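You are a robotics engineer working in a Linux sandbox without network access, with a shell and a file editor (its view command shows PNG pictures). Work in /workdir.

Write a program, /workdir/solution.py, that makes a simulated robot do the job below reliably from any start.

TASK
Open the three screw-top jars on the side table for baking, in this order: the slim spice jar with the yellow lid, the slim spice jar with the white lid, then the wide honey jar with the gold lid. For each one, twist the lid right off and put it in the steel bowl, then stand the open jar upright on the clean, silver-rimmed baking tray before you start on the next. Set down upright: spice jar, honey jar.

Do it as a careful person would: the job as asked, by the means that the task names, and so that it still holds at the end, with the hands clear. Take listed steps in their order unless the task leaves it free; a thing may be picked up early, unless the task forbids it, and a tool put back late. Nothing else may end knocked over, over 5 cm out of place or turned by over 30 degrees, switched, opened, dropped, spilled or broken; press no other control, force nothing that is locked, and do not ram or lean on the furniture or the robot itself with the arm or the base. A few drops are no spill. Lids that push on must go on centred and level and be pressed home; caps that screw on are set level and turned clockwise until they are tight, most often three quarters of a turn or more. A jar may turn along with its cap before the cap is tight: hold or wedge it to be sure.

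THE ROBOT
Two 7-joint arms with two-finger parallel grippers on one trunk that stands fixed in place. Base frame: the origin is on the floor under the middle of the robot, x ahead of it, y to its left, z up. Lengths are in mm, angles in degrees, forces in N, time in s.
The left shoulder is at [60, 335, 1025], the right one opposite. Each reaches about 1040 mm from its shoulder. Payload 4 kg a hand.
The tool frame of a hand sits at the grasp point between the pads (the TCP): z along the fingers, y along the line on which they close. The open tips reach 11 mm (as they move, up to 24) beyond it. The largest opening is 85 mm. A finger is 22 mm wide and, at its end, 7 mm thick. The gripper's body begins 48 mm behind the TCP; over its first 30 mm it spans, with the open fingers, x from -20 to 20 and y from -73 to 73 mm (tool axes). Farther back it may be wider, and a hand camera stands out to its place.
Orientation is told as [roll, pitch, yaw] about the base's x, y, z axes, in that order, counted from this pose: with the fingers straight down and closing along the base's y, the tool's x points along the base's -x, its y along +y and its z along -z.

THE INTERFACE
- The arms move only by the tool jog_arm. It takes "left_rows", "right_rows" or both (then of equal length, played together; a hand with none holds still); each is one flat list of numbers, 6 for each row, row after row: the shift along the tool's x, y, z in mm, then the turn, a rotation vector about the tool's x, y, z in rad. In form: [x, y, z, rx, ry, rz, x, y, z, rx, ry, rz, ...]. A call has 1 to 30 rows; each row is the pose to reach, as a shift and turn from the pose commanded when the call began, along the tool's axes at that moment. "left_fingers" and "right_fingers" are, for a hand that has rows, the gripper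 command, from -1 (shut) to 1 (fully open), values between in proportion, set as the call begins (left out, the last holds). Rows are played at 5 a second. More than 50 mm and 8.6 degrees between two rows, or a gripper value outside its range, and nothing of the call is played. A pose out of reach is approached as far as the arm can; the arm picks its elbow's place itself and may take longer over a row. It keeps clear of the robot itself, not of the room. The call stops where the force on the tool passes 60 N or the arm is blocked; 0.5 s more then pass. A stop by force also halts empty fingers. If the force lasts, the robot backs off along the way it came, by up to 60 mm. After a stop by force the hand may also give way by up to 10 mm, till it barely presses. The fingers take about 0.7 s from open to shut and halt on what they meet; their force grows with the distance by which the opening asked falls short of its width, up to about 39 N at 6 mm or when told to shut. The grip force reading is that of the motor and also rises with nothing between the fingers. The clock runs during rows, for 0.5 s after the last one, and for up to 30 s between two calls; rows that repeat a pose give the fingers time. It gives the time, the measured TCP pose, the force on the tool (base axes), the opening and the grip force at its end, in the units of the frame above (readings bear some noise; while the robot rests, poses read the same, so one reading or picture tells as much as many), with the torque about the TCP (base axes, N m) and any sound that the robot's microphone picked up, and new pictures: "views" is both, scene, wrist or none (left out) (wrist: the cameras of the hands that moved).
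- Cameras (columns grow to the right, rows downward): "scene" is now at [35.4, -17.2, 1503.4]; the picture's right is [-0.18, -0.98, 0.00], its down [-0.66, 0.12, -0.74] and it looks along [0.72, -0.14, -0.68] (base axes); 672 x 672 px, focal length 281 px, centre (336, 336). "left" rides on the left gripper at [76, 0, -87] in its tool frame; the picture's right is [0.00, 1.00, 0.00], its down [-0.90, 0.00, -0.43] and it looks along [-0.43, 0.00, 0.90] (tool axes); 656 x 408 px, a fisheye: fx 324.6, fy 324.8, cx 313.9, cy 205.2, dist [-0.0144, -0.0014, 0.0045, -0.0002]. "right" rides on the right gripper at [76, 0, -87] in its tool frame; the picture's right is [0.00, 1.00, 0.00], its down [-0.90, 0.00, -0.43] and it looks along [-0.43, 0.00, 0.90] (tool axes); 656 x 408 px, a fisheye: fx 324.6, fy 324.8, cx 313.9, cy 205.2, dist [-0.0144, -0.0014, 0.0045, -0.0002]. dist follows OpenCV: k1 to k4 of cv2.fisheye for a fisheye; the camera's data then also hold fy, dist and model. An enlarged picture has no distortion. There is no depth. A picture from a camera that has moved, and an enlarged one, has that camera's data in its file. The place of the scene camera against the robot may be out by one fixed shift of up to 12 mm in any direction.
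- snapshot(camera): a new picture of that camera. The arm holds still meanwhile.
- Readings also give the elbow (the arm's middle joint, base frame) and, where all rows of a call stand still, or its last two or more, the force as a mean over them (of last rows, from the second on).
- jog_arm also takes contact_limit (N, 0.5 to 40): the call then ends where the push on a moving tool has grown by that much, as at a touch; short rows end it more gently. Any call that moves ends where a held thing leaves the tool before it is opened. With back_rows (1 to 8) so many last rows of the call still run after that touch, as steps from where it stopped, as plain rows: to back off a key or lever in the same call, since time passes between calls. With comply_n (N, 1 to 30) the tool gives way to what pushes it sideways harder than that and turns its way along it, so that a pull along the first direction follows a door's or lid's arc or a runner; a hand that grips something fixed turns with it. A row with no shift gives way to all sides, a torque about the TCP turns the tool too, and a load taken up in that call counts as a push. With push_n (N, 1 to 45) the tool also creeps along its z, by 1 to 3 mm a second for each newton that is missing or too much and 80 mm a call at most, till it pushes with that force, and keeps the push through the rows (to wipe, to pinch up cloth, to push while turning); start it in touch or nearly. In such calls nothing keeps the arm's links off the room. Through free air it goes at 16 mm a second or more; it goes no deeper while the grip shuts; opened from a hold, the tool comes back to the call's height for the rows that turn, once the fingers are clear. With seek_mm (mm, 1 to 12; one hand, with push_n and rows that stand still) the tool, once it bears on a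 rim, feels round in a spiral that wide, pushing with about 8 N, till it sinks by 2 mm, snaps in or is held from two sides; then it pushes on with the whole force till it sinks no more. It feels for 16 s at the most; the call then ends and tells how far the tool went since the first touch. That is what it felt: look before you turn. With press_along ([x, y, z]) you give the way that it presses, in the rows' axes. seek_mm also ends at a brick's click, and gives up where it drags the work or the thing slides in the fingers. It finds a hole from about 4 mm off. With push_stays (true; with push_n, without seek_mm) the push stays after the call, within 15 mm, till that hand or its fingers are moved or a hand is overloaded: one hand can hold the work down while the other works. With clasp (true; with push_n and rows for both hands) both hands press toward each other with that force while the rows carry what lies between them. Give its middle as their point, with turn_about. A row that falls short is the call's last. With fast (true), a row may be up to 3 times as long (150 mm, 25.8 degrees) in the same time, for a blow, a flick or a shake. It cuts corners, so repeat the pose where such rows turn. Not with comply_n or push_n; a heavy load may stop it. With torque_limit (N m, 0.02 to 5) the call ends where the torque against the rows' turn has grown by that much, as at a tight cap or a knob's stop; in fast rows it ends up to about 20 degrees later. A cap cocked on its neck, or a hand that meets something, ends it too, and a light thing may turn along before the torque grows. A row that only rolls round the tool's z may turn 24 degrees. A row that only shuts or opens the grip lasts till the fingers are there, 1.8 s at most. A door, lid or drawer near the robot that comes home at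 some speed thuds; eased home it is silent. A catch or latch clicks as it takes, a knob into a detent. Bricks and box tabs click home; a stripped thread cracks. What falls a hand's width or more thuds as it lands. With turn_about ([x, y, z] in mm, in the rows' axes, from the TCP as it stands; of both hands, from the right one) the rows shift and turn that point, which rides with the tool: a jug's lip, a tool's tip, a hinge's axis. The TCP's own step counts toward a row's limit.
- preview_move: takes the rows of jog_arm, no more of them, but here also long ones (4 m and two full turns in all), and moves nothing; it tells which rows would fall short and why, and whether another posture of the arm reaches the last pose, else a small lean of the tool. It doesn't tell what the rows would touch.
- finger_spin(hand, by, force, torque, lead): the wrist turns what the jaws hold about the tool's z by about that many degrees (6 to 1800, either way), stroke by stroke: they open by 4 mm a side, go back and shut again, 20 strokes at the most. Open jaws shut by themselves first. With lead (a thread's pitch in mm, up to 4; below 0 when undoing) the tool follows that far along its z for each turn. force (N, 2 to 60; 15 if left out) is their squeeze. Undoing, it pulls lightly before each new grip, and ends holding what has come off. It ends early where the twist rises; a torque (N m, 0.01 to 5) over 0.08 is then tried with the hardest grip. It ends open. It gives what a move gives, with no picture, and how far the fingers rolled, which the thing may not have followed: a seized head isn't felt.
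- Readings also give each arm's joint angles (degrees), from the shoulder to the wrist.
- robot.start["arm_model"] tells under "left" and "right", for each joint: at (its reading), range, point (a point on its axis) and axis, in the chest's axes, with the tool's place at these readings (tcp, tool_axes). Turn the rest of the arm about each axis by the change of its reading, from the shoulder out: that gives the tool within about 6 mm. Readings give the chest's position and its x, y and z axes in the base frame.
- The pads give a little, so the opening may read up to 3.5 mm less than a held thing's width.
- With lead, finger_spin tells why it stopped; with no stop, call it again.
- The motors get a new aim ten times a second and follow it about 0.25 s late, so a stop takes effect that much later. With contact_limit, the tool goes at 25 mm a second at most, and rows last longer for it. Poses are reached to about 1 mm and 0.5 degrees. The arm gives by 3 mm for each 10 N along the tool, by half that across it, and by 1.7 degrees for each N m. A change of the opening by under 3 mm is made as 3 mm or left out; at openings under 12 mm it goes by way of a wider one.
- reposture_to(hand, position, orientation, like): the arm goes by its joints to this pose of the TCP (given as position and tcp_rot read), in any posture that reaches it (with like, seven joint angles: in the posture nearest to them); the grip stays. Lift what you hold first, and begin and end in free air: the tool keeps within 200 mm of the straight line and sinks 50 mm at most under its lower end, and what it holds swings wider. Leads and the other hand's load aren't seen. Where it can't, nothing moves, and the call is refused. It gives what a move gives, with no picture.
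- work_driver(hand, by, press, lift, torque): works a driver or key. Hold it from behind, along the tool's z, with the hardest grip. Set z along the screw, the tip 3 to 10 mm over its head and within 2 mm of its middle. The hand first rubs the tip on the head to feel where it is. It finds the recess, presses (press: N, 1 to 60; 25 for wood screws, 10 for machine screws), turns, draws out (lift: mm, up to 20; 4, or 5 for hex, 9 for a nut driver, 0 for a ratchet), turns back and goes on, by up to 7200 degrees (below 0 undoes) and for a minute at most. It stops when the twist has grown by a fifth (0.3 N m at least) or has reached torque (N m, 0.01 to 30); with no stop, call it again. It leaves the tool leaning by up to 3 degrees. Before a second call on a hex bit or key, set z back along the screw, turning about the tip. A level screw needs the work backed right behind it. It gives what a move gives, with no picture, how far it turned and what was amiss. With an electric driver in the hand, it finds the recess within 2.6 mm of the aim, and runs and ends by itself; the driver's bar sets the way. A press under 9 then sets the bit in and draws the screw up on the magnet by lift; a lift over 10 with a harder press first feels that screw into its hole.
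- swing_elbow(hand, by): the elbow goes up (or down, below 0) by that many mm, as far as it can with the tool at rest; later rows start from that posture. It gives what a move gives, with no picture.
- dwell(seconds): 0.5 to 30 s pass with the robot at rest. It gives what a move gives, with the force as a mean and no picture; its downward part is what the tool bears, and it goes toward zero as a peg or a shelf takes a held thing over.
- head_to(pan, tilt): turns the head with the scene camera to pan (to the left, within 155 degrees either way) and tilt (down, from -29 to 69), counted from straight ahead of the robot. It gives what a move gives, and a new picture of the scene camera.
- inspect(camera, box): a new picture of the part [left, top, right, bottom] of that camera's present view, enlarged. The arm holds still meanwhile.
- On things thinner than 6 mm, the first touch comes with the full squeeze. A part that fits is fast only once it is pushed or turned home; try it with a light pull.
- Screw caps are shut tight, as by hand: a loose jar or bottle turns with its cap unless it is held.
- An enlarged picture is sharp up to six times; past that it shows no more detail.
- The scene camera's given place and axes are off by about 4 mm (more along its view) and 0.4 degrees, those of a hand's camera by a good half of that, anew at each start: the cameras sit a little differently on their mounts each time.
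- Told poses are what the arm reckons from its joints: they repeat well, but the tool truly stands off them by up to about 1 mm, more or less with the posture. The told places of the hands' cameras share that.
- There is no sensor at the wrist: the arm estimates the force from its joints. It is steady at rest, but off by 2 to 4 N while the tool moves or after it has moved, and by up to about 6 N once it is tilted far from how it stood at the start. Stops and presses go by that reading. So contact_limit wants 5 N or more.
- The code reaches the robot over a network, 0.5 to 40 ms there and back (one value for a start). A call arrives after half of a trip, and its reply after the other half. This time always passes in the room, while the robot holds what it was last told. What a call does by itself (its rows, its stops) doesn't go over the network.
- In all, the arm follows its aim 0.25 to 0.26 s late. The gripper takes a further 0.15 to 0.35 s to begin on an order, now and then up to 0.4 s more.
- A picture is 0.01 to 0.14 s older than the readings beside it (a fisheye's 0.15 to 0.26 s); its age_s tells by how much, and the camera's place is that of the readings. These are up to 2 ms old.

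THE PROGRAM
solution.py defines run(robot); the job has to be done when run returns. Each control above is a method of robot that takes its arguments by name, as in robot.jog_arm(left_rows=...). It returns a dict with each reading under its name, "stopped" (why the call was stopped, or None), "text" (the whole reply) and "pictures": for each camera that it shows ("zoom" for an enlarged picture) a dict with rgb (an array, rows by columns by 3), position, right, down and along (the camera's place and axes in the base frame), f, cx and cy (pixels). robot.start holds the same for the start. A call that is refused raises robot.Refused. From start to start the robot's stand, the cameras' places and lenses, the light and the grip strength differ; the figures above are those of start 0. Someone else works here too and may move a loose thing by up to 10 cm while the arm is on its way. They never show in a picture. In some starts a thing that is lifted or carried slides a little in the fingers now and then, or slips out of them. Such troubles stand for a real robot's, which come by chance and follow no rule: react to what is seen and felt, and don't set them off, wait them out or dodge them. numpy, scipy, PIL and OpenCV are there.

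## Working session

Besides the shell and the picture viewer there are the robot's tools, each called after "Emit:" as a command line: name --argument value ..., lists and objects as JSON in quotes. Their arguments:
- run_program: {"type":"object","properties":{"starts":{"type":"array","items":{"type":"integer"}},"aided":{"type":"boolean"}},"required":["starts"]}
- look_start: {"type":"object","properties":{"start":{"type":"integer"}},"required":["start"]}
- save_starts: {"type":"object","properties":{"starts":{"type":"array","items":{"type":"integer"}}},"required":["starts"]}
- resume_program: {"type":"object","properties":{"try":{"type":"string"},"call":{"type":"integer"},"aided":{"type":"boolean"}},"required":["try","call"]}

Start 0 reads:
time_s: 0.0
left_position: [516.7, 169.3, 993.1]
left_tcp_rot: [0.0, -0.1, -0.1]
left_contact_force: [0.0, 0.0, 0.0]
left_torque: [0.0, 0.0, 0.0]
left_width: 85.2
left_finger_force: 0.1
left_joint angles: [-2.7, 30.7, -36.1, 81.5, 18.3, 73.6, 145.4]
left_elbow: [271.0, 346.0, 1388.0]
right_position: [467.6, -277.7, 1023.0]
right_tcp_rot: [0.1, 0.0, -0.1]
right_contact_force: [0.0, 0.0, 0.0]
right_torque: [0.0, 0.0, 0.0]
right_width: 85.2
right_finger_force: 0.0
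right_joint angles: [-39.9, 38.7, -83.0, 91.1, 38.5, 84.8, 134.6]
right_elbow: [251.0, -503.9, 1356.9]
chest position: [0.1, 0.1, 1024.9]
chest axes: [[1.0, -0.0004, 0.0], [0.0004, 1.0, 0.0], [0.0, 0.0, 1.0]]
head pan, tilt: [-10.6, 42.5]
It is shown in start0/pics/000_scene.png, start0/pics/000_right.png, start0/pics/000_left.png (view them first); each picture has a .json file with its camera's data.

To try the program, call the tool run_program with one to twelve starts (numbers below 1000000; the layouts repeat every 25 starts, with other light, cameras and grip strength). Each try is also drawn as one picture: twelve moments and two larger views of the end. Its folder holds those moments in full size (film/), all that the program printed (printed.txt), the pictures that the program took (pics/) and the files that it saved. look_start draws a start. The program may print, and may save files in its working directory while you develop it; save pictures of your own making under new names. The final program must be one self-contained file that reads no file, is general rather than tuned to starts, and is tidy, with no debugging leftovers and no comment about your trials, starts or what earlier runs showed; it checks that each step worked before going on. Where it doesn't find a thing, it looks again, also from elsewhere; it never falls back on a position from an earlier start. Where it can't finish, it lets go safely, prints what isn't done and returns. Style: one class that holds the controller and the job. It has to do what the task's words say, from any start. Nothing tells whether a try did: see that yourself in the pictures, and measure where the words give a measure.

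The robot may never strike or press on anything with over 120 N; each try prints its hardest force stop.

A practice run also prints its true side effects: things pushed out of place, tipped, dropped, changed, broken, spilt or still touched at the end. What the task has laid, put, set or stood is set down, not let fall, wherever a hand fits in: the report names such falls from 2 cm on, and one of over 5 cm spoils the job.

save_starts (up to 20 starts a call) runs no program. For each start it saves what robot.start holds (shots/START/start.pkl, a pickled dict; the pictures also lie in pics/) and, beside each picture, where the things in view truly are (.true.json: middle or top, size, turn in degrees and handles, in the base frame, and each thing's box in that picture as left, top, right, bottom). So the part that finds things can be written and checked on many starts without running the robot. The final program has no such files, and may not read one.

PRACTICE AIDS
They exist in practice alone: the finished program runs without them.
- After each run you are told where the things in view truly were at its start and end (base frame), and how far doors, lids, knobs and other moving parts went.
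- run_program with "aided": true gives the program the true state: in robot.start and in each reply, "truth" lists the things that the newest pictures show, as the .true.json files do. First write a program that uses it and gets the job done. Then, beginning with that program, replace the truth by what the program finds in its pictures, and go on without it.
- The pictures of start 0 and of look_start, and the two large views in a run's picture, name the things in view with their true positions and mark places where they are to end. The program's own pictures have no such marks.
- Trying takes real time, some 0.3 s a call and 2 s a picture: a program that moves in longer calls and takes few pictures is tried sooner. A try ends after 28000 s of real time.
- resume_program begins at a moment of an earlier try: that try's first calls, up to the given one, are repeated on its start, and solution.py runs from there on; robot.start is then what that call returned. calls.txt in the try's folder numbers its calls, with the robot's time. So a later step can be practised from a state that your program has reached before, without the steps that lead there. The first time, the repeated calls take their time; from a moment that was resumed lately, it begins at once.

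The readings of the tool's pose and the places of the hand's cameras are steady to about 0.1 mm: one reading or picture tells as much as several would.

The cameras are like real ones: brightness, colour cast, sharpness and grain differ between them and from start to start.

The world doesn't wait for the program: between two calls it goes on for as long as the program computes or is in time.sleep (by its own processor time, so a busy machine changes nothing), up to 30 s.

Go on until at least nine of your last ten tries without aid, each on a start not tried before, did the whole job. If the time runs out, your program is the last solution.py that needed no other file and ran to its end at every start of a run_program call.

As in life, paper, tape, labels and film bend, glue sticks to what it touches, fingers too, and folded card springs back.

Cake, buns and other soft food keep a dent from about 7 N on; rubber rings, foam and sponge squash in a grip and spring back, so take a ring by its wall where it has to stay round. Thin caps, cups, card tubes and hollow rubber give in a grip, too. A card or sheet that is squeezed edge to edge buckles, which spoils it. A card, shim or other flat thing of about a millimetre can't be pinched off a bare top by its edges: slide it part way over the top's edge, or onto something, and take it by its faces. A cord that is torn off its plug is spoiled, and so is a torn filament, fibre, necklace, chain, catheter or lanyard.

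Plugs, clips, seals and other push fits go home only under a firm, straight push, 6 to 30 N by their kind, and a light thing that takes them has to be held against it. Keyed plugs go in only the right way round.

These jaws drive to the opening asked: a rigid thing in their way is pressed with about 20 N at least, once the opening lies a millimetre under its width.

```bash
cd /workdir; ls -laR . | head -50; cat start0/pics/*.json; nproc; free -g; python3 -c "import cv2, scipy, numpy; print(cv2.__version__, scipy.__version__, numpy.__version__)"
```

```text
.:
total 16
drwxr-xr-x  4 agent agent 4096 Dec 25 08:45 .
drwxr-xr-x 22 root  root  4096 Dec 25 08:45 ..
drwxr-xr-x  2 agent agent 4096 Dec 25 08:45 pics
drwxr-xr-x  3 agent agent 4096 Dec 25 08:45 start0

./pics:
total 8
drwxr-xr-x 2 agent agent 4096 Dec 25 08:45 .
drwxr-xr-x 4 agent agent 4096 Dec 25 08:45 ..

./start0:
total 12
drwxr-xr-x 3 agent agent 4096 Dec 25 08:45 .
drwxr-xr-x 4 agent agent 4096 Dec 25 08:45 ..
drwxr-xr-x 2 agent agent 4096 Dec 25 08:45 pics

./start0/pics:
total 1156
drwxr-xr-x 2 agent agent   4096 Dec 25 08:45 .
drwxr-xr-x 3 agent agent   4096 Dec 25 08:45 ..
-rw-r--r-- 1 agent agent    272 Jan  1  1970 000_left.json
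-rw-r--r-- 1 agent agent 315600 Jan  1  1970 000_left.png
-rw-r--r-- 1 agent agent    270 Jan  1  1970 000_right.json
-rw-r--r-- 1 agent agent 362857 Jan  1  1970 000_right.png
-rw-r--r-- 1 agent agent    194 Jan  1  1970 000_scene.json
-rw-r--r-- 1 agent agent 476945 Jan  1  1970 000_scene.png
{"position": [440.6, 169.0, 1079.4], "right": [0.0036, 1.0, 0.0013], "down": [0.9016, -0.0039, 0.4327], "along": [0.4327, -0.0004, -0.9016], "f": 324.6, "cx": 313.9, "cy": 205.2, "fy": 324.8, "dist": [-0.0144, -0.0014, 0.0045, -0.0002], "model": "fisheye", "age_s": 0.212}{"position": [391.6, -278.5, 1109.4], "right": [0.0041, 1.0, 0.0025], "down": [0.9023, -0.0046, 0.431], "along": [0.431, 0.0005, -0.9023], "f": 324.6, "cx": 313.9, "cy": 205.2, "fy": 324.8, "dist": [-0.0144, -0.0014, 0.0045, -0.0002], "model": "fisheye", "age_s": 0.206}{"position": [35.4, -17.2, 1503.4], "right": [-0.1849, -0.9828, 0.0], "down": [-0.6641, 0.125, -0.7371], "along": [0.7244, -0.1363, -0.6757], "f": 281.3, "cx": 336.0, "cy": 336.0, "age_s": 0.03}2
               total        used        free      shared  buff/cache   available
Mem:               3           0           3           0           0           3
Swap:              0           0           0
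4.12.0 1.16.1 2.3.5
```

View /workdir/start0/pics/000_scene.png

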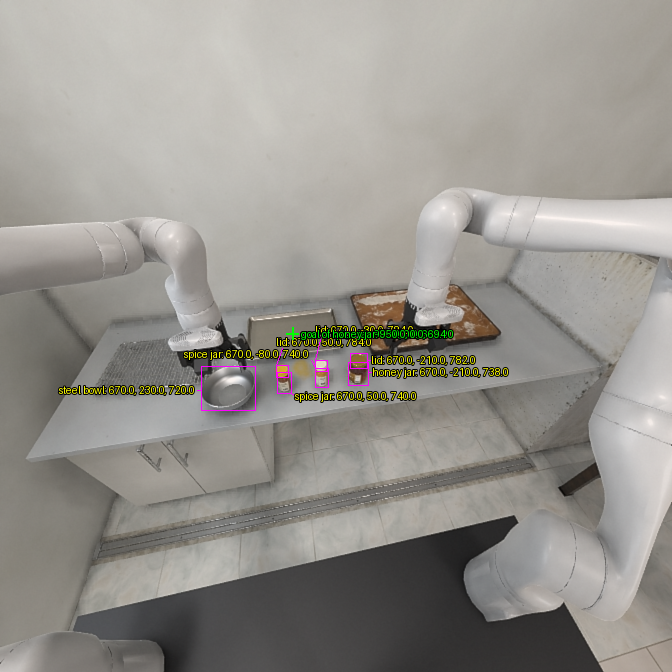

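View /workdir/start0/pics/000_right.png

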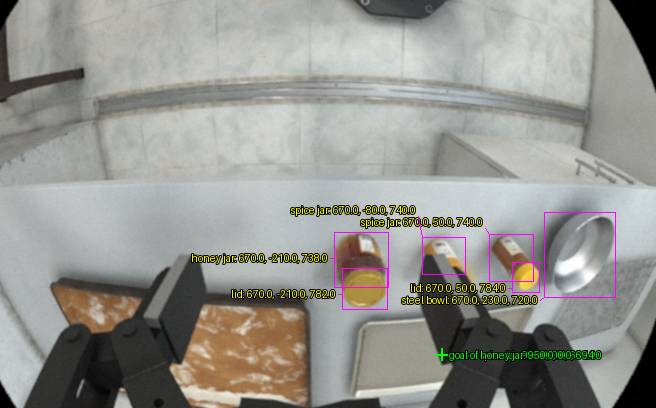

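View /workdir/start0/pics/000_left.png

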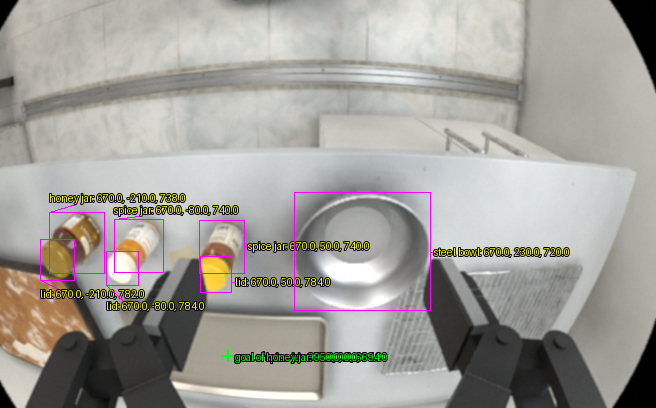

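Emit:
save_starts --starts '[0,1,2,3,4,5,6,7,8,9,10,11,12,13,14]'

```text
shots/0: start.pkl, pics/000_scene.true.json, pics/000_right.true.json, pics/000_left.true.json
shots/1: start.pkl, pics/000_scene.true.json, pics/000_right.true.json, pics/000_left.true.json
shots/2: start.pkl, pics/000_scene.true.json, pics/000_right.true.json, pics/000_left.true.json
shots/3: start.pkl, pics/000_scene.true.json, pics/000_right.true.json, pics/000_left.true.json
shots/4: start.pkl, pics/000_scene.true.json, pics/000_right.true.json, pics/000_left.true.json
shots/5: start.pkl, pics/000_scene.true.json, pics/000_right.true.json, pics/000_left.true.json
shots/6: start.pkl, pics/000_scene.true.json, pics/000_right.true.json, pics/000_left.true.json
shots/7: start.pkl, pics/000_scene.true.json, pics/000_right.true.json, pics/000_left.true.json
shots/8: start.pkl, pics/000_scene.true.json, pics/000_right.true.json, pics/000_left.true.json
shots/9: start.pkl, pics/000_scene.true.json, pics/000_right.true.json, pics/000_left.true.json
shots/10: start.pkl, pics/000_scene.true.json, pics/000_right.true.json, pics/000_left.true.json
shots/11: start.pkl, pics/000_scene.true.json, pics/000_right.true.json, pics/000_left.true.json
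shots/12: start.pkl, pics/000_scene.true.json, pics/000_right.true.json, pics/000_left.true.json
shots/13: start.pkl, pics/000_scene.true.json, pics/000_right.true.json, pics/000_left.true.json
shots/14: start.pkl, pics/000_scene.true.json, pics/000_right.true.json, pics/000_left.true.json
```

```bash
cd /workdir; cat shots/0/pics/000_scene.true.json; echo; ls shots/0/pics; python3 -c "
import pickle, numpy as np
d=pickle.load(open('shots/0/start.pkl','rb'))
for k,v in d.items():
    if k=='pictures':
        for c,p in v.items(): print(c,{a:(b.shape if a=='rgb' else b) for a,b in p.items()})
    else: print(k,':',v)
"
```

```text
{"time_s": 0.0, "things": [{"name": "spice jar", "centre": [670.0, 50.0, 740.0], "size": [43.0, 43.0, 100.0], "yaw": 180.0, "tilt": 0, "foot_top_z": [690.0, 790.0], "box": [277, 372, 291, 393]}, {"name": "baking tray", "top": [950.0, 0.0, 694.0], "size": [355.0, 235.0], "yaw": -90.0}, {"name": "spice jar", "centre": [670.0, -80.0, 740.0], "size": [43.0, 43.0, 100.0], "yaw": 180.0, "tilt": 0, "foot_top_z": [690.0, 790.0], "box": [315, 368, 328, 387]}, {"name": "honey jar", "centre": [670.0, -210.0, 738.0], "size": [70.0, 70.0, 96.0], "yaw": 180.0, "tilt": 0, "foot_top_z": [690.0, 786.0], "box": [348, 362, 368, 385]}, {"name": "lid", "centre": [670.0, 50.0, 784.0], "size": [39.0, 39.0, 18.0], "yaw": 180.0, "tilt": 0, "foot_top_z": [775.0, 793.0], "box": [276, 365, 288, 377]}, {"name": "lid", "centre": [670.0, -210.0, 782.0], "size": [60.0, 59.0, 14.0], "yaw": 180.0, "tilt": 0, "foot_top_z": [775.0, 789.0], "box": [350, 353, 367, 368]}, {"name": "steel bowl", "centre": [670.0, 230.0, 720.0], "size": [170.0, 166.0, 61.0], "yaw": 180.0, "tilt": 0, "foot_top_z": [690.0, 751.0], "box": [201, 366, 255, 410]}, {"name": "lid", "centre": [670.0, -80.0,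 784.0], "size": [39.0, 39.0, 18.0], "yaw": 180.0, "tilt": 0, "foot_top_z": [775.0, 793.0], "box": [315, 360, 327, 371]}]}
000_left.json
000_left.png
000_left.true.json
000_right.json
000_right.png
000_right.true.json
000_scene.json
000_scene.png
000_scene.true.json
stopped : None
text : time_s: 0.0
left_position: [516.7, 169.3, 993.1]
left_tcp_rot: [0.0, -0.1, -0.1]
left_contact_force: [0.0, 0.0, 0.0]
left_torque: [0.0, 0.0, 0.0]
left_width: 85.2
left_finger_force: 0.1
left_joint angles: [-2.7, 30.7, -36.1, 81.5, 18.3, 73.6, 145.4]
left_elbow: [271.0, 346.0, 1388.0]
right_position: [467.6, -277.7, 1023.0]
right_tcp_rot: [0.1, 0.0, -0.1]
right_contact_force: [0.0, 0.0, 0.0]
right_torque: [0.0, 0.0, 0.0]
right_width: 85.2
right_finger_force: 0.0
right_joint angles: [-39.9, 38.7, -83.0, 91.1, 38.5, 84.8, 134.6]
right_elbow: [251.0, -503.9, 1356.9]
chest position: [0.1, 0.1, 1024.9]
chest axes: [[1.0, -0.0004, 0.0], [0.0004, 1.0, 0.0], [0.0, 0.0, 1.0]]
head pan, tilt: [-10.6, 42.5]
time_s : 0.0
left_position : [516.7, 169.3, 993.1]
left_tcp_rot : [0.0, -0.1, -0.1]
left_contact_force : [0.0, 0.0, 0.0]
left_torque : [0.0, 0.0, 0.0]
left_width : 85.2
left_finger_force : 0.1
left_joint angles : [-2.7, 30.7, -36.1, 81.5, 18.3, 73.6, 145.4]
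left_elbow : [271.0, 346.0, 1388.0]
right_position : [467.6, -277.7, 1023.0]
right_tcp_rot : [0.1, 0.0, -0.1]
right_contact_force : [0.0, 0.0, 0.0]
right_torque : [0.0, 0.0, 0.0]
right_width : 85.2
right_finger_force : 0.0
right_joint angles : [-39.9, 38.7, -83.0, 91.1, 38.5, 84.8, 134.6]
right_elbow : [251.0, -503.9, 1356.9]
chest position : [0.1, 0.1, 1024.9]
chest axes : [[1.0, -0.0004, 0.0], [0.0004, 1.0, 0.0], [0.0, 0.0, 1.0]]
head pan, tilt : [-10.6, 42.5]
scene {'position': array([  35.4,  -17.2, 1503.4]), 'right': array([-0.1849, -0.9828,  0.    ]), 'down': array([-0.6641,  0.125 , -0.7371]), 'along': array([ 0.7244, -0.1363, -0.6757]), 'f': 281.3, 'cx': 336.0, 'cy': 336.0, 'age_s': 0.03, 'rgb': (672, 672, 3)}
right {'position': array([ 391.6, -278.5, 1109.4]), 'right': array([0.0041, 1.    , 0.0025]), 'down': array([ 0.9023, -0.0046,  0.431 ]), 'along': array([ 4.310e-01,  5.000e-04, -9.023e-01]), 'f': 324.6, 'cx': 313.9, 'cy': 205.2, 'fy': 324.8, 'dist': array([-0.0144, -0.0014,  0.0045, -0.0002]), 'model': 'fisheye', 'age_s': 0.206, 'rgb': (408, 656, 3)}
left {'position': array([ 440.6,  169. , 1079.4]), 'right': array([0.0036, 1.    , 0.0013]), 'down': array([ 0.9016, -0.0039,  0.4327]), 'along': array([ 4.327e-01, -4.000e-04, -9.016e-01]), 'f': 324.6, 'cx': 313.9, 'cy': 205.2, 'fy': 324.8, 'dist': array([-0.0144, -0.0014,  0.0045, -0.0002]), 'model': 'fisheye', 'age_s': 0.212, 'rgb': (408, 656, 3)}
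arm_model : {'left': {'at': [-2.71, 30.7, -36.1, 81.46, 18.32, 73.64, 145.37], 'range': [[-175.0, 175.0], [-126.0, 126.0], [-175.0, 175.0], [2.0, 145.0], [-175.0, 175.0], [-117.0, 117.0], [-175.0, 175.0]], 'point': [[60.0, 330.0, -128.4], [59.7, 335.4, 0.0], [166.7, 346.8, 180.9], [271.1, 346.6, 363.7], [432.6, 227.5, 307.2], [516.2, 169.5, 277.5], [516.4, 169.4, 110.0]], 'axis': [[0.0, 0.0, -1.0], [-0.0473, 0.9989, 0.0], [0.51, 0.0241, 0.8598], [0.4679, 0.831, -0.3009], [0.7895, -0.546, -0.2803], [0.569, 0.8223, 0.001], [0.0017, 0.0, -1.0]], 'slides': [False, False, False, False, False, False, False], 'tcp': [516.6, 169.4, -32.0], 'tool_axes': [[-1.0, 0.001, -0.0017], [0.001, 1.0, 0.0], [0.0017, 0.0, -1.0]]}, 'right': {'at': [-39.93, 38.73, -83.01, 91.07, 38.51, 84.78, 134.65], 'range': [[-175.0, 175.0], [-126.0, 126.0], [-175.0, 175.0], [2.0, 145.0], [-175.0, 175.0], [-117.0, 117.0], [-175.0, 175.0]], 'point': [[60.0, -330.0, -128.4], [56.6, -334.1, 0.0], [153.4, -423.5, 164.1], [251.0, -504.2, 332.2], [393.8, -353.0, 317.3], [467.9, -277.9, 307.7], [467.7, -277.6, 140.2]], 'axis': [[0.0, 0.0, 1.0], [0.6419, 0.7668, 0.0], [-0.4797, 0.4016, -0.7801], [-0.5157, 0.5903, 0.621], [-0.7008, -0.7076, 0.0906], [-0.7104, 0.7038, 0.0011], [0.0005, -0.0011, 1.0]], 'slides': [False, False, False, False, False, False, False], 'tcp': [467.6, -277.4, -1.8], 'tool_axes': [[-1.0, 0.0014, 0.0005], [0.0014, 1.0, 0.0011], [-0.0005, 0.0011, -1.0]]}}
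```

```bash
cd /workdir; python3 -c "
import json,pickle
for s in range(15):
    t=json.load(open(f'shots/{s}/pics/000_scene.true.json'))
    d=pickle.load(open(f'shots/{s}/start.pkl','rb'))
    print(s, d['left_position'], d['right_position'], d['head pan, tilt'], d['chest position'])
    items = t if isinstance(t,list) else t.get('things',t)
    for o in items: print('   ',o)
"
```

```text
0 [516.7, 169.3, 993.1] [467.6, -277.7, 1023.0] [-10.6, 42.5] [0.1, 0.1, 1024.9]
    {'name': 'spice jar', 'centre': [670.0, 50.0, 740.0], 'size': [43.0, 43.0, 100.0], 'yaw': 180.0, 'tilt': 0, 'foot_top_z': [690.0, 790.0], 'box': [277, 372, 291, 393]}
    {'name': 'baking tray', 'top': [950.0, 0.0, 694.0], 'size': [355.0, 235.0], 'yaw': -90.0}
    {'name': 'spice jar', 'centre': [670.0, -80.0, 740.0], 'size': [43.0, 43.0, 100.0], 'yaw': 180.0, 'tilt': 0, 'foot_top_z': [690.0, 790.0], 'box': [315, 368, 328, 387]}
    {'name': 'honey jar', 'centre': [670.0, -210.0, 738.0], 'size': [70.0, 70.0, 96.0], 'yaw': 180.0, 'tilt': 0, 'foot_top_z': [690.0, 786.0], 'box': [348, 362, 368, 385]}
    {'name': 'lid', 'centre': [670.0, 50.0, 784.0], 'size': [39.0, 39.0, 18.0], 'yaw': 180.0, 'tilt': 0, 'foot_top_z': [775.0, 793.0], 'box': [276, 365, 288, 377]}
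    {'name': 'lid', 'centre': [670.0, -210.0, 782.0], 'size': [60.0, 59.0, 14.0], 'yaw': 180.0, 'tilt': 0, 'foot_top_z': [775.0, 789.0], 'box': [350, 353, 367, 368]}
    {'name': 'steel bowl', 'centre': [670.0, 230.0, 720.0], 'size': [170.0, 166.0, 61.0], 'yaw': 180.0, 'tilt': 0, 'foot_top_z': [690.0, 751.0], 'box': [201, 366, 255, 410]}
    {'name': 'lid', 'centre': [670.0, -80.0, 784.0], 'size': [39.0, 39.0, 18.0], 'yaw': 180.0, 'tilt': 0, 'foot_top_z': [775.0, 793.0], 'box': [315, 360, 327, 371]}
1 [489.0, 237.3, 985.9] [521.5, -153.0, 1024.1] [9.3, 45.3] [-0.1, -0.2, 1024.7]
    {'name': 'spice jar', 'centre': [620.0, 100.0, 740.0], 'size': [43.0, 43.0, 100.0], 'yaw': 180.0, 'tilt': 0, 'foot_top_z': [690.0, 790.0], 'box': [333, 362, 346, 380]}
    {'name': 'baking tray', 'top': [900.0, 50.0, 694.0], 'size': [355.0, 235.0], 'yaw': -90.0}
    {'name': 'spice jar', 'centre': [620.0, -30.0, 740.0], 'size': [43.0, 43.0, 100.0], 'yaw': 180.0, 'tilt': 0, 'foot_top_z': [690.0, 790.0], 'box': [369, 366, 383, 384]}
    {'name': 'honey jar', 'centre': [620.0, -160.0, 738.0], 'size': [70.0, 70.0, 96.0], 'yaw': 180.0, 'tilt': 0, 'foot_top_z': [690.0, 786.0], 'box': [401, 368, 425, 392]}
    {'name': 'lid', 'centre': [620.0, -160.0, 782.0], 'size': [60.0, 59.0, 14.0], 'yaw': 180.0, 'tilt': 0, 'foot_top_z': [775.0, 789.0], 'box': [407, 361, 425, 377]}
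    {'name': 'lid', 'centre': [620.0, 100.0, 784.0], 'size': [39.0, 39.0, 18.0], 'yaw': 180.0, 'tilt': 0, 'foot_top_z': [775.0, 793.0], 'box': [334, 353, 345, 365]}
    {'name': 'lid', 'centre': [620.0, -30.0, 784.0], 'size': [39.0, 39.0, 18.0], 'yaw': 180.0, 'tilt': 0, 'foot_top_z': [775.0, 793.0], 'box': [371, 358, 383, 370]}
    {'name': 'steel bowl', 'centre': [620.0, 280.0, 720.0], 'size': [170.0, 166.0, 61.0], 'yaw': 180.0, 'tilt': 0, 'foot_top_z': [690.0, 751.0], 'box': [267, 342, 314, 381]}
2 [441.9, 126.7, 1067.3] [474.8, -264.6, 1043.7] [5.1, 51.4] [0.0, -0.1, 1024.8]
    {'name': 'spice jar', 'centre': [620.0, 50.0, 740.0], 'size': [43.0, 43.0, 100.0], 'yaw': 180.0, 'tilt': 0, 'foot_top_z': [690.0, 790.0], 'box': [330, 330, 344, 352]}
    {'name': 'baking tray', 'top': [900.0, 0.0, 694.0], 'size': [355.0, 235.0], 'yaw': -90.0}
    {'name': 'spice jar', 'centre': [620.0, -80.0, 740.0], 'size': [43.0, 43.0, 100.0], 'yaw': 180.0, 'tilt': 0, 'foot_top_z': [690.0, 790.0], 'box': [372, 333, 389, 355]}
    {'name': 'honey jar', 'centre': [620.0, -210.0, 738.0], 'size': [70.0, 70.0, 96.0], 'yaw': 180.0, 'tilt': 0, 'foot_top_z': [690.0, 786.0], 'box': [410, 333, 438, 361]}
    {'name': 'lid', 'centre': [620.0, -210.0, 782.0], 'size': [60.0, 59.0, 14.0], 'yaw': 180.0, 'tilt': 0, 'foot_top_z': [775.0, 789.0], 'box': [417, 325, 439, 343]}
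    {'name': 'lid', 'centre': [620.0, 50.0, 784.0], 'size': [39.0, 39.0, 18.0], 'yaw': 180.0, 'tilt': 0, 'foot_top_z': [775.0, 793.0], 'box': [330, 320, 344, 334]}
    {'name': 'lid', 'centre': [620.0, -80.0, 784.0], 'size': [39.0, 39.0, 18.0], 'yaw': 180.0, 'tilt': 0, 'foot_top_z': [775.0, 793.0], 'box': [375, 323, 389, 337]}
    {'name': 'steel bowl', 'centre': [620.0, 230.0, 720.0], 'size': [170.0, 166.0, 61.0], 'yaw': 180.0, 'tilt': 0, 'foot_top_z': [690.0, 751.0], 'box': [248, 310, 306, 357]}
3 [487.0, 241.6, 1061.5] [470.2, -273.2, 1062.2] [6.9, 45.8] [-0.2, -0.0, 1024.9]
    {'name': 'spice jar', 'centre': [670.0, 50.0, 740.0], 'size': [43.0, 43.0, 100.0], 'yaw': 180.0, 'tilt': 0, 'foot_top_z': [690.0, 790.0], 'box': [340, 348, 352, 366]}
    {'name': 'baking tray', 'top': [950.0, 0.0, 694.0], 'size': [355.0, 235.0], 'yaw': -90.0}
    {'name': 'spice jar', 'centre': [670.0, -80.0, 740.0], 'size': [43.0, 43.0, 100.0], 'yaw': 180.0, 'tilt': 0, 'foot_top_z': [690.0, 790.0], 'box': [374, 352, 388, 370]}
    {'name': 'honey jar', 'centre': [670.0, -210.0, 738.0], 'size': [70.0, 70.0, 96.0], 'yaw': 180.0, 'tilt': 0, 'foot_top_z': [690.0, 786.0], 'box': [405, 353, 428, 376]}
    {'name': 'lid', 'centre': [670.0, -210.0, 782.0], 'size': [60.0, 59.0, 14.0], 'yaw': 180.0, 'tilt': 0, 'foot_top_z': [775.0, 789.0], 'box': [411, 346, 429, 361]}
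    {'name': 'lid', 'centre': [670.0, 50.0, 784.0], 'size': [39.0, 39.0, 18.0], 'yaw': 180.0, 'tilt': 0, 'foot_top_z': [775.0, 793.0], 'box': [341, 341, 352, 352]}
    {'name': 'lid', 'centre': [670.0, -80.0, 784.0], 'size': [39.0, 39.0, 18.0], 'yaw': 180.0, 'tilt': 0, 'foot_top_z': [775.0, 793.0], 'box': [377, 344, 389, 355]}
    {'name': 'steel bowl', 'centre': [670.0, 230.0, 720.0], 'size': [170.0, 166.0, 61.0], 'yaw': 180.0, 'tilt': 0, 'foot_top_z': [690.0, 751.0], 'box': [276, 331, 322, 369]}
4 [560.8, 280.2, 964.6] [513.3, -178.6, 968.6] [10.0, 58.5] [0.1, 0.1, 1024.7]
    {'name': 'spice jar', 'centre': [620.0, 100.0, 740.0], 'size': [43.0, 43.0, 100.0], 'yaw': 180.0, 'tilt': 0, 'foot_top_z': [690.0, 790.0], 'box': [334, 292, 347, 310]}
    {'name': 'baking tray', 'top': [900.0, 50.0, 694.0], 'size': [355.0, 235.0], 'yaw': -90.0}
    {'name': 'spice jar', 'centre': [620.0, -30.0, 740.0], 'size': [43.0, 43.0, 100.0], 'yaw': 180.0, 'tilt': 0, 'foot_top_z': [690.0, 790.0], 'box': [370, 296, 384, 315]}
    {'name': 'honey jar', 'centre': [620.0, -160.0, 738.0], 'size': [70.0, 70.0, 96.0], 'yaw': 180.0, 'tilt': 0, 'foot_top_z': [690.0, 786.0], 'box': [402, 299, 426, 323]}
    {'name': 'lid', 'centre': [620.0, -160.0, 782.0], 'size': [60.0, 59.0, 14.0], 'yaw': 180.0, 'tilt': 0, 'foot_top_z': [775.0, 789.0], 'box': [409, 292, 427, 308]}
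    {'name': 'lid', 'centre': [620.0, -30.0, 784.0], 'size': [39.0, 39.0, 18.0], 'yaw': 180.0, 'tilt': 0, 'foot_top_z': [775.0, 793.0], 'box': [373, 288, 385, 300]}
    {'name': 'steel bowl', 'centre': [620.0, 280.0, 720.0], 'size': [170.0, 166.0, 61.0], 'yaw': 180.0, 'tilt': 0, 'foot_top_z': [690.0, 751.0], 'box': [267, 271, 315, 311]}
    {'name': 'lid', 'centre': [620.0, 100.0, 784.0], 'size': [39.0, 39.0, 18.0], 'yaw': 180.0, 'tilt': 0, 'foot_top_z': [775.0, 793.0], 'box': [335, 283, 347, 295]}
5 [505.9, 198.0, 1002.3] [494.6, -225.9, 1051.5] [-4.5, 44.4] [0.2, -0.0, 1024.8]
    {'name': 'spice jar', 'centre': [620.0, 50.0, 740.0], 'size': [43.0, 43.0, 100.0], 'yaw': 180.0, 'tilt': 0, 'foot_top_z': [690.0, 790.0], 'box': [291, 381, 308, 405]}
    {'name': 'baking tray', 'top': [900.0, 0.0, 694.0], 'size': [355.0, 235.0], 'yaw': -90.0}
    {'name': 'spice jar', 'centre': [620.0, -80.0, 740.0], 'size': [43.0, 43.0, 100.0], 'yaw': 180.0, 'tilt': 0, 'foot_top_z': [690.0, 790.0], 'box': [339, 378, 355, 402]}
    {'name': 'honey jar', 'centre': [620.0, -210.0, 738.0], 'size': [70.0, 70.0, 96.0], 'yaw': 180.0, 'tilt': 0, 'foot_top_z': [690.0, 786.0], 'box': [380, 373, 408, 403]}
    {'name': 'lid', 'centre': [620.0, 50.0, 784.0], 'size': [39.0, 39.0, 18.0], 'yaw': 180.0, 'tilt': 0, 'foot_top_z': [775.0, 793.0], 'box': [290, 370, 306, 385]}
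    {'name': 'lid', 'centre': [620.0, -210.0, 782.0], 'size': [60.0, 59.0, 14.0], 'yaw': 180.0, 'tilt': 0, 'foot_top_z': [775.0, 789.0], 'box': [385, 363, 407, 383]}
    {'name': 'steel bowl', 'centre': [620.0, 230.0, 720.0], 'size': [170.0, 166.0, 61.0], 'yaw': 180.0, 'tilt': 0, 'foot_top_z': [690.0, 751.0], 'box': [198, 365, 263, 421]}
    {'name': 'lid', 'centre': [620.0, -80.0, 784.0], 'size': [39.0, 39.0, 18.0], 'yaw': 180.0, 'tilt': 0, 'foot_top_z': [775.0, 793.0], 'box': [340, 367, 355, 382]}
6 [525.0, 143.6, 975.2] [506.3, -198.2, 1013.6] [8.5, 41.6] [-0.1, -0.1, 1024.9]
    {'name': 'spice jar', 'centre': [670.0, 50.0, 740.0], 'size': [43.0, 43.0, 100.0], 'yaw': 180.0, 'tilt': 0, 'foot_top_z': [690.0, 790.0], 'box': [347, 375, 361, 395]}
    {'name': 'baking tray', 'top': [950.0, 0.0, 694.0], 'size': [355.0, 235.0], 'yaw': -90.0}
    {'name': 'spice jar', 'centre': [670.0, -80.0, 740.0], 'size': [43.0, 43.0, 100.0], 'yaw': 180.0, 'tilt': 0, 'foot_top_z': [690.0, 790.0], 'box': [385, 378, 401, 400]}
    {'name': 'honey jar', 'centre': [670.0, -210.0, 738.0], 'size': [70.0, 70.0, 96.0], 'yaw': 180.0, 'tilt': 0, 'foot_top_z': [690.0, 786.0], 'box': [421, 381, 446, 408]}
    {'name': 'lid', 'centre': [670.0, 50.0, 784.0], 'size': [39.0, 39.0, 18.0], 'yaw': 180.0, 'tilt': 0, 'foot_top_z': [775.0, 793.0], 'box': [348, 366, 361, 379]}
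    {'name': 'lid', 'centre': [670.0, -210.0, 782.0], 'size': [60.0, 59.0, 14.0], 'yaw': 180.0, 'tilt': 0, 'foot_top_z': [775.0, 789.0], 'box': [427, 374, 447, 391]}
    {'name': 'lid', 'centre': [670.0, -80.0, 784.0], 'size': [39.0, 39.0, 18.0], 'yaw': 180.0, 'tilt': 0, 'foot_top_z': [775.0, 793.0], 'box': [389, 371, 402, 383]}
    {'name': 'steel bowl', 'centre': [670.0, 230.0, 720.0], 'size': [170.0, 166.0, 61.0], 'yaw': 180.0, 'tilt': 0, 'foot_top_z': [690.0, 751.0], 'box': [275, 356, 326, 398]}
7 [495.9, 223.9, 1025.4] [495.8, -220.7, 982.1] [13.4, 42.0] [-0.0, -0.0, 1024.8]
    {'name': 'spice jar', 'centre': [620.0, 100.0, 740.0], 'size': [43.0, 43.0, 100.0], 'yaw': 180.0, 'tilt': 0, 'foot_top_z': [690.0, 790.0], 'box': [347, 376, 360, 395]}
    {'name': 'baking tray', 'top': [900.0, 50.0, 694.0], 'size': [355.0, 235.0], 'yaw': -90.0}
    {'name': 'spice jar', 'centre': [620.0, -30.0, 740.0], 'size': [43.0, 43.0, 100.0], 'yaw': 180.0, 'tilt': 0, 'foot_top_z': [690.0, 790.0], 'box': [382, 382, 396, 402]}
    {'name': 'honey jar', 'centre': [620.0, -160.0, 738.0], 'size': [70.0, 70.0, 96.0], 'yaw': 180.0, 'tilt': 0, 'foot_top_z': [690.0, 786.0], 'box': [414, 387, 438, 412]}
    {'name': 'lid', 'centre': [620.0, -160.0, 782.0], 'size': [60.0, 59.0, 14.0], 'yaw': 180.0, 'tilt': 0, 'foot_top_z': [775.0, 789.0], 'box': [420, 381, 439, 397]}
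    {'name': 'lid', 'centre': [620.0, 100.0, 784.0], 'size': [39.0, 39.0, 18.0], 'yaw': 180.0, 'tilt': 0, 'foot_top_z': [775.0, 793.0], 'box': [348, 369, 360, 380]}
    {'name': 'lid', 'centre': [620.0, -30.0, 784.0], 'size': [39.0, 39.0, 18.0], 'yaw': 180.0, 'tilt': 0, 'foot_top_z': [775.0, 793.0], 'box': [385, 376, 397, 387]}
    {'name': 'steel bowl', 'centre': [620.0, 280.0, 720.0], 'size': [170.0, 166.0, 61.0], 'yaw': 180.0, 'tilt': 0, 'foot_top_z': [690.0, 751.0], 'box': [284, 355, 329, 394]}
8 [490.2, 234.3, 1048.1] [477.2, -260.0, 1058.1] [-5.8, 52.1] [0.1, 0.0, 1024.7]
    {'name': 'spice jar', 'centre': [620.0, 50.0, 740.0], 'size': [43.0, 43.0, 100.0], 'yaw': 180.0, 'tilt': 0, 'foot_top_z': [690.0, 790.0], 'box': [288, 330, 305, 351]}
    {'name': 'baking tray', 'top': [900.0, 0.0, 694.0], 'size': [355.0, 235.0], 'yaw': -90.0}
    {'name': 'spice jar', 'centre': [620.0, -80.0, 740.0], 'size': [43.0, 43.0, 100.0], 'yaw': 180.0, 'tilt': 0, 'foot_top_z': [690.0, 790.0], 'box': [332, 327, 347, 347]}
    {'name': 'honey jar', 'centre': [620.0, -210.0, 738.0], 'size': [70.0, 70.0, 96.0], 'yaw': 180.0, 'tilt': 0, 'foot_top_z': [690.0, 786.0], 'box': [369, 321, 394, 347]}
    {'name': 'lid', 'centre': [620.0, -210.0, 782.0], 'size': [60.0, 59.0, 14.0], 'yaw': 180.0, 'tilt': 0, 'foot_top_z': [775.0, 789.0], 'box': [373, 311, 393, 329]}
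    {'name': 'lid', 'centre': [620.0, 50.0, 784.0], 'size': [39.0, 39.0, 18.0], 'yaw': 180.0, 'tilt': 0, 'foot_top_z': [775.0, 793.0], 'box': [288, 320, 302, 334]}
    {'name': 'lid', 'centre': [620.0, -80.0, 784.0], 'size': [39.0, 39.0, 18.0], 'yaw': 180.0, 'tilt': 0, 'foot_top_z': [775.0, 793.0], 'box': [333, 316, 346, 330]}
    {'name': 'steel bowl', 'centre': [620.0, 230.0, 720.0], 'size': [170.0, 166.0, 61.0], 'yaw': 180.0, 'tilt': 0, 'foot_top_z': [690.0, 751.0], 'box': [205, 318, 264, 367]}
9 [442.3, 122.7, 1036.9] [490.2, -234.4, 1031.7] [-6.0, 53.0] [-0.2, -0.0, 1024.8]
    {'name': 'spice jar', 'centre': [670.0, 50.0, 740.0], 'size': [43.0, 43.0, 100.0], 'yaw': 180.0, 'tilt': 0, 'foot_top_z': [690.0, 790.0], 'box': [289, 309, 304, 331]}
    {'name': 'baking tray', 'top': [950.0, 0.0, 694.0], 'size': [355.0, 235.0], 'yaw': -90.0}
    {'name': 'spice jar', 'centre': [670.0, -80.0, 740.0], 'size': [43.0, 43.0, 100.0], 'yaw': 180.0, 'tilt': 0, 'foot_top_z': [690.0, 790.0], 'box': [331, 307, 345, 328]}
    {'name': 'honey jar', 'centre': [670.0, -210.0, 738.0], 'size': [70.0, 70.0, 96.0], 'yaw': 180.0, 'tilt': 0, 'foot_top_z': [690.0, 786.0], 'box': [367, 303, 392, 328]}
    {'name': 'lid', 'centre': [670.0, -210.0, 782.0], 'size': [60.0, 59.0, 14.0], 'yaw': 180.0, 'tilt': 0, 'foot_top_z': [775.0, 789.0], 'box': [371, 292, 391, 309]}
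    {'name': 'lid', 'centre': [670.0, -80.0, 784.0], 'size': [39.0, 39.0, 18.0], 'yaw': 180.0, 'tilt': 0, 'foot_top_z': [775.0, 793.0], 'box': [332, 297, 345, 310]}
    {'name': 'lid', 'centre': [670.0, 50.0, 784.0], 'size': [39.0, 39.0, 18.0], 'yaw': 180.0, 'tilt': 0, 'foot_top_z': [775.0, 793.0], 'box': [288, 300, 302, 313]}
    {'name': 'steel bowl', 'centre': [670.0, 230.0, 720.0], 'size': [170.0, 166.0, 61.0], 'yaw': 180.0, 'tilt': 0, 'foot_top_z': [690.0, 751.0], 'box': [207, 298, 265, 345]}
10 [496.6, 221.0, 980.6] [531.1, -260.5, 1004.7] [11.6, 48.9] [0.0, -0.2, 1024.9]
    {'name': 'spice jar', 'centre': [620.0, 100.0, 740.0], 'size': [43.0, 43.0, 100.0], 'yaw': 180.0, 'tilt': 0, 'foot_top_z': [690.0, 790.0], 'box': [345, 345, 362, 368]}
    {'name': 'baking tray', 'top': [900.0, 50.0, 694.0], 'size': [355.0, 235.0], 'yaw': -90.0}
    {'name': 'spice jar', 'centre': [620.0, -30.0, 740.0], 'size': [43.0, 43.0, 100.0], 'yaw': 180.0, 'tilt': 0, 'foot_top_z': [690.0, 790.0], 'box': [391, 352, 410, 376]}
    {'name': 'honey jar', 'centre': [620.0, -160.0, 738.0], 'size': [70.0, 70.0, 96.0], 'yaw': 180.0, 'tilt': 0, 'foot_top_z': [690.0, 786.0], 'box': [433, 356, 465, 388]}
    {'name': 'lid', 'centre': [620.0, -160.0, 782.0], 'size': [60.0, 59.0, 14.0], 'yaw': 180.0, 'tilt': 0, 'foot_top_z': [775.0, 789.0], 'box': [442, 348, 467, 369]}
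    {'name': 'lid', 'centre': [620.0, 100.0, 784.0], 'size': [39.0, 39.0, 18.0], 'yaw': 180.0, 'tilt': 0, 'foot_top_z': [775.0, 793.0], 'box': [347, 334, 361, 349]}
    {'name': 'steel bowl', 'centre': [620.0, 280.0, 720.0], 'size': [170.0, 166.0, 61.0], 'yaw': 180.0, 'tilt': 0, 'foot_top_z': [690.0, 751.0], 'box': [260, 318, 321, 368]}
    {'name': 'lid', 'centre': [620.0, -30.0, 784.0], 'size': [39.0, 39.0, 18.0], 'yaw': 180.0, 'tilt': 0, 'foot_top_z': [775.0, 793.0], 'box': [395, 342, 411, 357]}
11 [509.3, 188.8, 995.9] [488.8, -237.3, 1053.8] [-3.7, 48.1] [0.1, 0.1, 1024.8]
    {'name': 'spice jar', 'centre': [620.0, 50.0, 740.0], 'size': [43.0, 43.0, 100.0], 'yaw': 180.0, 'tilt': 0, 'foot_top_z': [690.0, 790.0], 'box': [302, 349, 315, 367]}
    {'name': 'baking tray', 'top': [900.0, 0.0, 694.0], 'size': [355.0, 235.0], 'yaw': -90.0}
    {'name': 'spice jar', 'centre': [620.0, -80.0, 740.0], 'size': [43.0, 43.0, 100.0], 'yaw': 180.0, 'tilt': 0, 'foot_top_z': [690.0, 790.0], 'box': [338, 348, 350, 365]}
    {'name': 'honey jar', 'centre': [620.0, -210.0, 738.0], 'size': [70.0, 70.0, 96.0], 'yaw': 180.0, 'tilt': 0, 'foot_top_z': [690.0, 786.0], 'box': [368, 344, 389, 366]}
    {'name': 'lid', 'centre': [620.0, 50.0, 784.0], 'size': [39.0, 39.0, 18.0], 'yaw': 180.0, 'tilt': 0, 'foot_top_z': [775.0, 793.0], 'box': [302, 342, 313, 353]}
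    {'name': 'lid', 'centre': [620.0, -210.0, 782.0], 'size': [60.0, 59.0, 14.0], 'yaw': 180.0, 'tilt': 0, 'foot_top_z': [775.0, 789.0], 'box': [372, 337, 389, 351]}
    {'name': 'steel bowl', 'centre': [620.0, 230.0, 720.0], 'size': [170.0, 166.0, 61.0], 'yaw': 180.0, 'tilt': 0, 'foot_top_z': [690.0, 751.0], 'box': [234, 338, 282, 379]}
    {'name': 'lid', 'centre': [620.0, -80.0, 784.0], 'size': [39.0, 39.0, 18.0], 'yaw': 180.0, 'tilt': 0, 'foot_top_z': [775.0, 793.0], 'box': [339, 340, 350, 351]}
12 [518.1, 164.7, 1032.0] [491.0, -233.4, 991.3] [-0.6, 49.0] [-0.1, -0.0, 1024.9]
    {'name': 'spice jar', 'centre': [670.0, 50.0, 740.0], 'size': [43.0, 43.0, 100.0], 'yaw': 180.0, 'tilt': 0, 'foot_top_z': [690.0, 790.0], 'box': [313, 331, 327, 352]}
    {'name': 'baking tray', 'top': [950.0, 0.0, 694.0], 'size': [355.0, 235.0], 'yaw': -90.0}
    {'name': 'spice jar', 'centre': [670.0, -80.0, 740.0], 'size': [43.0, 43.0, 100.0], 'yaw': 180.0, 'tilt': 0, 'foot_top_z': [690.0, 790.0], 'box': [353, 331, 368, 352]}
    {'name': 'honey jar', 'centre': [670.0, -210.0, 738.0], 'size': [70.0, 70.0, 96.0], 'yaw': 180.0, 'tilt': 0, 'foot_top_z': [690.0, 786.0], 'box': [389, 329, 414, 355]}
    {'name': 'lid', 'centre': [670.0, -210.0, 782.0], 'size': [60.0, 59.0, 14.0], 'yaw': 180.0, 'tilt': 0, 'foot_top_z': [775.0, 789.0], 'box': [394, 320, 414, 337]}
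    {'name': 'lid', 'centre': [670.0, 50.0, 784.0], 'size': [39.0, 39.0, 18.0], 'yaw': 180.0, 'tilt': 0, 'foot_top_z': [775.0, 793.0], 'box': [313, 322, 326, 335]}
    {'name': 'lid', 'centre': [670.0, -80.0, 784.0], 'size': [39.0, 39.0, 18.0], 'yaw': 180.0, 'tilt': 0, 'foot_top_z': [775.0, 793.0], 'box': [355, 322, 368, 335]}
    {'name': 'steel bowl', 'centre': [670.0, 230.0, 720.0], 'size': [170.0, 166.0, 61.0], 'yaw': 180.0, 'tilt': 0, 'foot_top_z': [690.0, 751.0], 'box': [235, 316, 289, 361]}
13 [555.0, 291.8, 971.9] [513.7, -178.0, 1023.8] [4.3, 50.2] [0.0, 0.1, 1024.8]
    {'name': 'spice jar', 'centre': [620.0, 100.0, 740.0], 'size': [43.0, 43.0, 100.0], 'yaw': 180.0, 'tilt': 0, 'foot_top_z': [690.0, 790.0], 'box': [316, 336, 329, 354]}
    {'name': 'baking tray', 'top': [900.0, 50.0, 694.0], 'size': [355.0, 235.0], 'yaw': -90.0}
    {'name': 'spice jar', 'centre': [620.0, -30.0, 740.0], 'size': [43.0, 43.0, 100.0], 'yaw': 180.0, 'tilt': 0, 'foot_top_z': [690.0, 790.0], 'box': [352, 338, 365, 356]}
    {'name': 'honey jar', 'centre': [620.0, -160.0, 738.0], 'size': [70.0, 70.0, 96.0], 'yaw': 180.0, 'tilt': 0, 'foot_top_z': [690.0, 786.0], 'box': [383, 338, 405, 361]}
    {'name': 'lid', 'centre': [620.0, -160.0, 782.0], 'size': [60.0, 59.0, 14.0], 'yaw': 180.0, 'tilt': 0, 'foot_top_z': [775.0, 789.0], 'box': [388, 331, 406, 346]}
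    {'name': 'steel bowl', 'centre': [620.0, 280.0, 720.0], 'size': [170.0, 166.0, 61.0], 'yaw': 180.0, 'tilt': 0, 'foot_top_z': [690.0, 751.0], 'box': [249, 320, 296, 359]}
    {'name': 'lid', 'centre': [620.0, 100.0, 784.0], 'size': [39.0, 39.0, 18.0], 'yaw': 180.0, 'tilt': 0, 'foot_top_z': [775.0, 793.0], 'box': [316, 328, 328, 340]}
    {'name': 'lid', 'centre': [620.0, -30.0, 784.0], 'size': [39.0, 39.0, 18.0], 'yaw': 180.0, 'tilt': 0, 'foot_top_z': [775.0, 793.0], 'box': [353, 330, 365, 342]}
14 [565.7, 258.4, 971.2] [544.3, -311.7, 999.7] [-6.3, 43.3] [-0.3, 0.1, 1024.5]
    {'name': 'spice jar', 'centre': [620.0, 50.0, 740.0], 'size': [43.0, 43.0, 100.0], 'yaw': 180.0, 'tilt': 0, 'foot_top_z': [690.0, 790.0], 'box': [281, 386, 299, 410]}
    {'name': 'baking tray', 'top': [900.0, 0.0, 694.0], 'size': [355.0, 235.0], 'yaw': -90.0}
    {'name': 'spice jar', 'centre': [620.0, -80.0, 740.0], 'size': [43.0, 43.0, 100.0], 'yaw': 180.0, 'tilt': 0, 'foot_top_z': [690.0, 790.0], 'box': [329, 382, 345, 406]}
    {'name': 'honey jar', 'centre': [620.0, -210.0, 738.0], 'size': [70.0, 70.0, 96.0], 'yaw': 180.0, 'tilt': 0, 'foot_top_z': [690.0, 786.0], 'box': [369, 375, 396, 405]}
    {'name': 'lid', 'centre': [620.0, -210.0, 782.0], 'size': [60.0, 59.0, 14.0], 'yaw': 180.0, 'tilt': 0, 'foot_top_z': [775.0, 789.0], 'box': [374, 366, 396, 385]}
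    {'name': 'steel bowl', 'centre': [620.0, 230.0, 720.0], 'size': [170.0, 166.0, 61.0], 'yaw': 180.0, 'tilt': 0, 'foot_top_z': [690.0, 751.0], 'box': [188, 373, 254, 428]}
    {'name': 'lid', 'centre': [620.0, 50.0, 784.0], 'size': [39.0, 39.0, 18.0], 'yaw': 180.0, 'tilt': 0, 'foot_top_z': [775.0, 793.0], 'box': [280, 375, 296, 391]}
    {'name': 'lid', 'centre': [620.0, -80.0, 784.0], 'size': [39.0, 39.0, 18.0], 'yaw': 180.0, 'tilt': 0, 'foot_top_z': [775.0, 793.0], 'box': [330, 371, 344, 386]}
    {'name': 'cooling rack', 'centre': [820.0, 500.0, 699.0], 'size': [400.0, 260.0, 18.0], 'yaw': -92.0, 'tilt': 0, 'foot_top_z': [690.0, 708.0], 'box': [59, 330, 216, 400]}
```

```bash
cd /workdir; python3 -c "
from PIL import Image
ims=[Image.open(f'shots/{s}/pics/000_scene.png') for s in range(1,13)]
W=Image.new('RGB',(672*3,400*4))
for i,im in enumerate(ims): W.paste(im.crop((0,150,672,550)),((i%3)*672,(i//3)*400))
W.save('/tmp/m.png')
ims=[Image.open(f'shots/{s}/pics/000_{c}.png') for s in range(1,7) for c in ('left','right')]
W=Image.new('RGB',(656*3,408*4))
for i,im in enumerate(ims): W.paste(im,((i%3)*656,(i//3)*408))
W.save('/tmp/m2.png')
"
```

```text
(no output)
```

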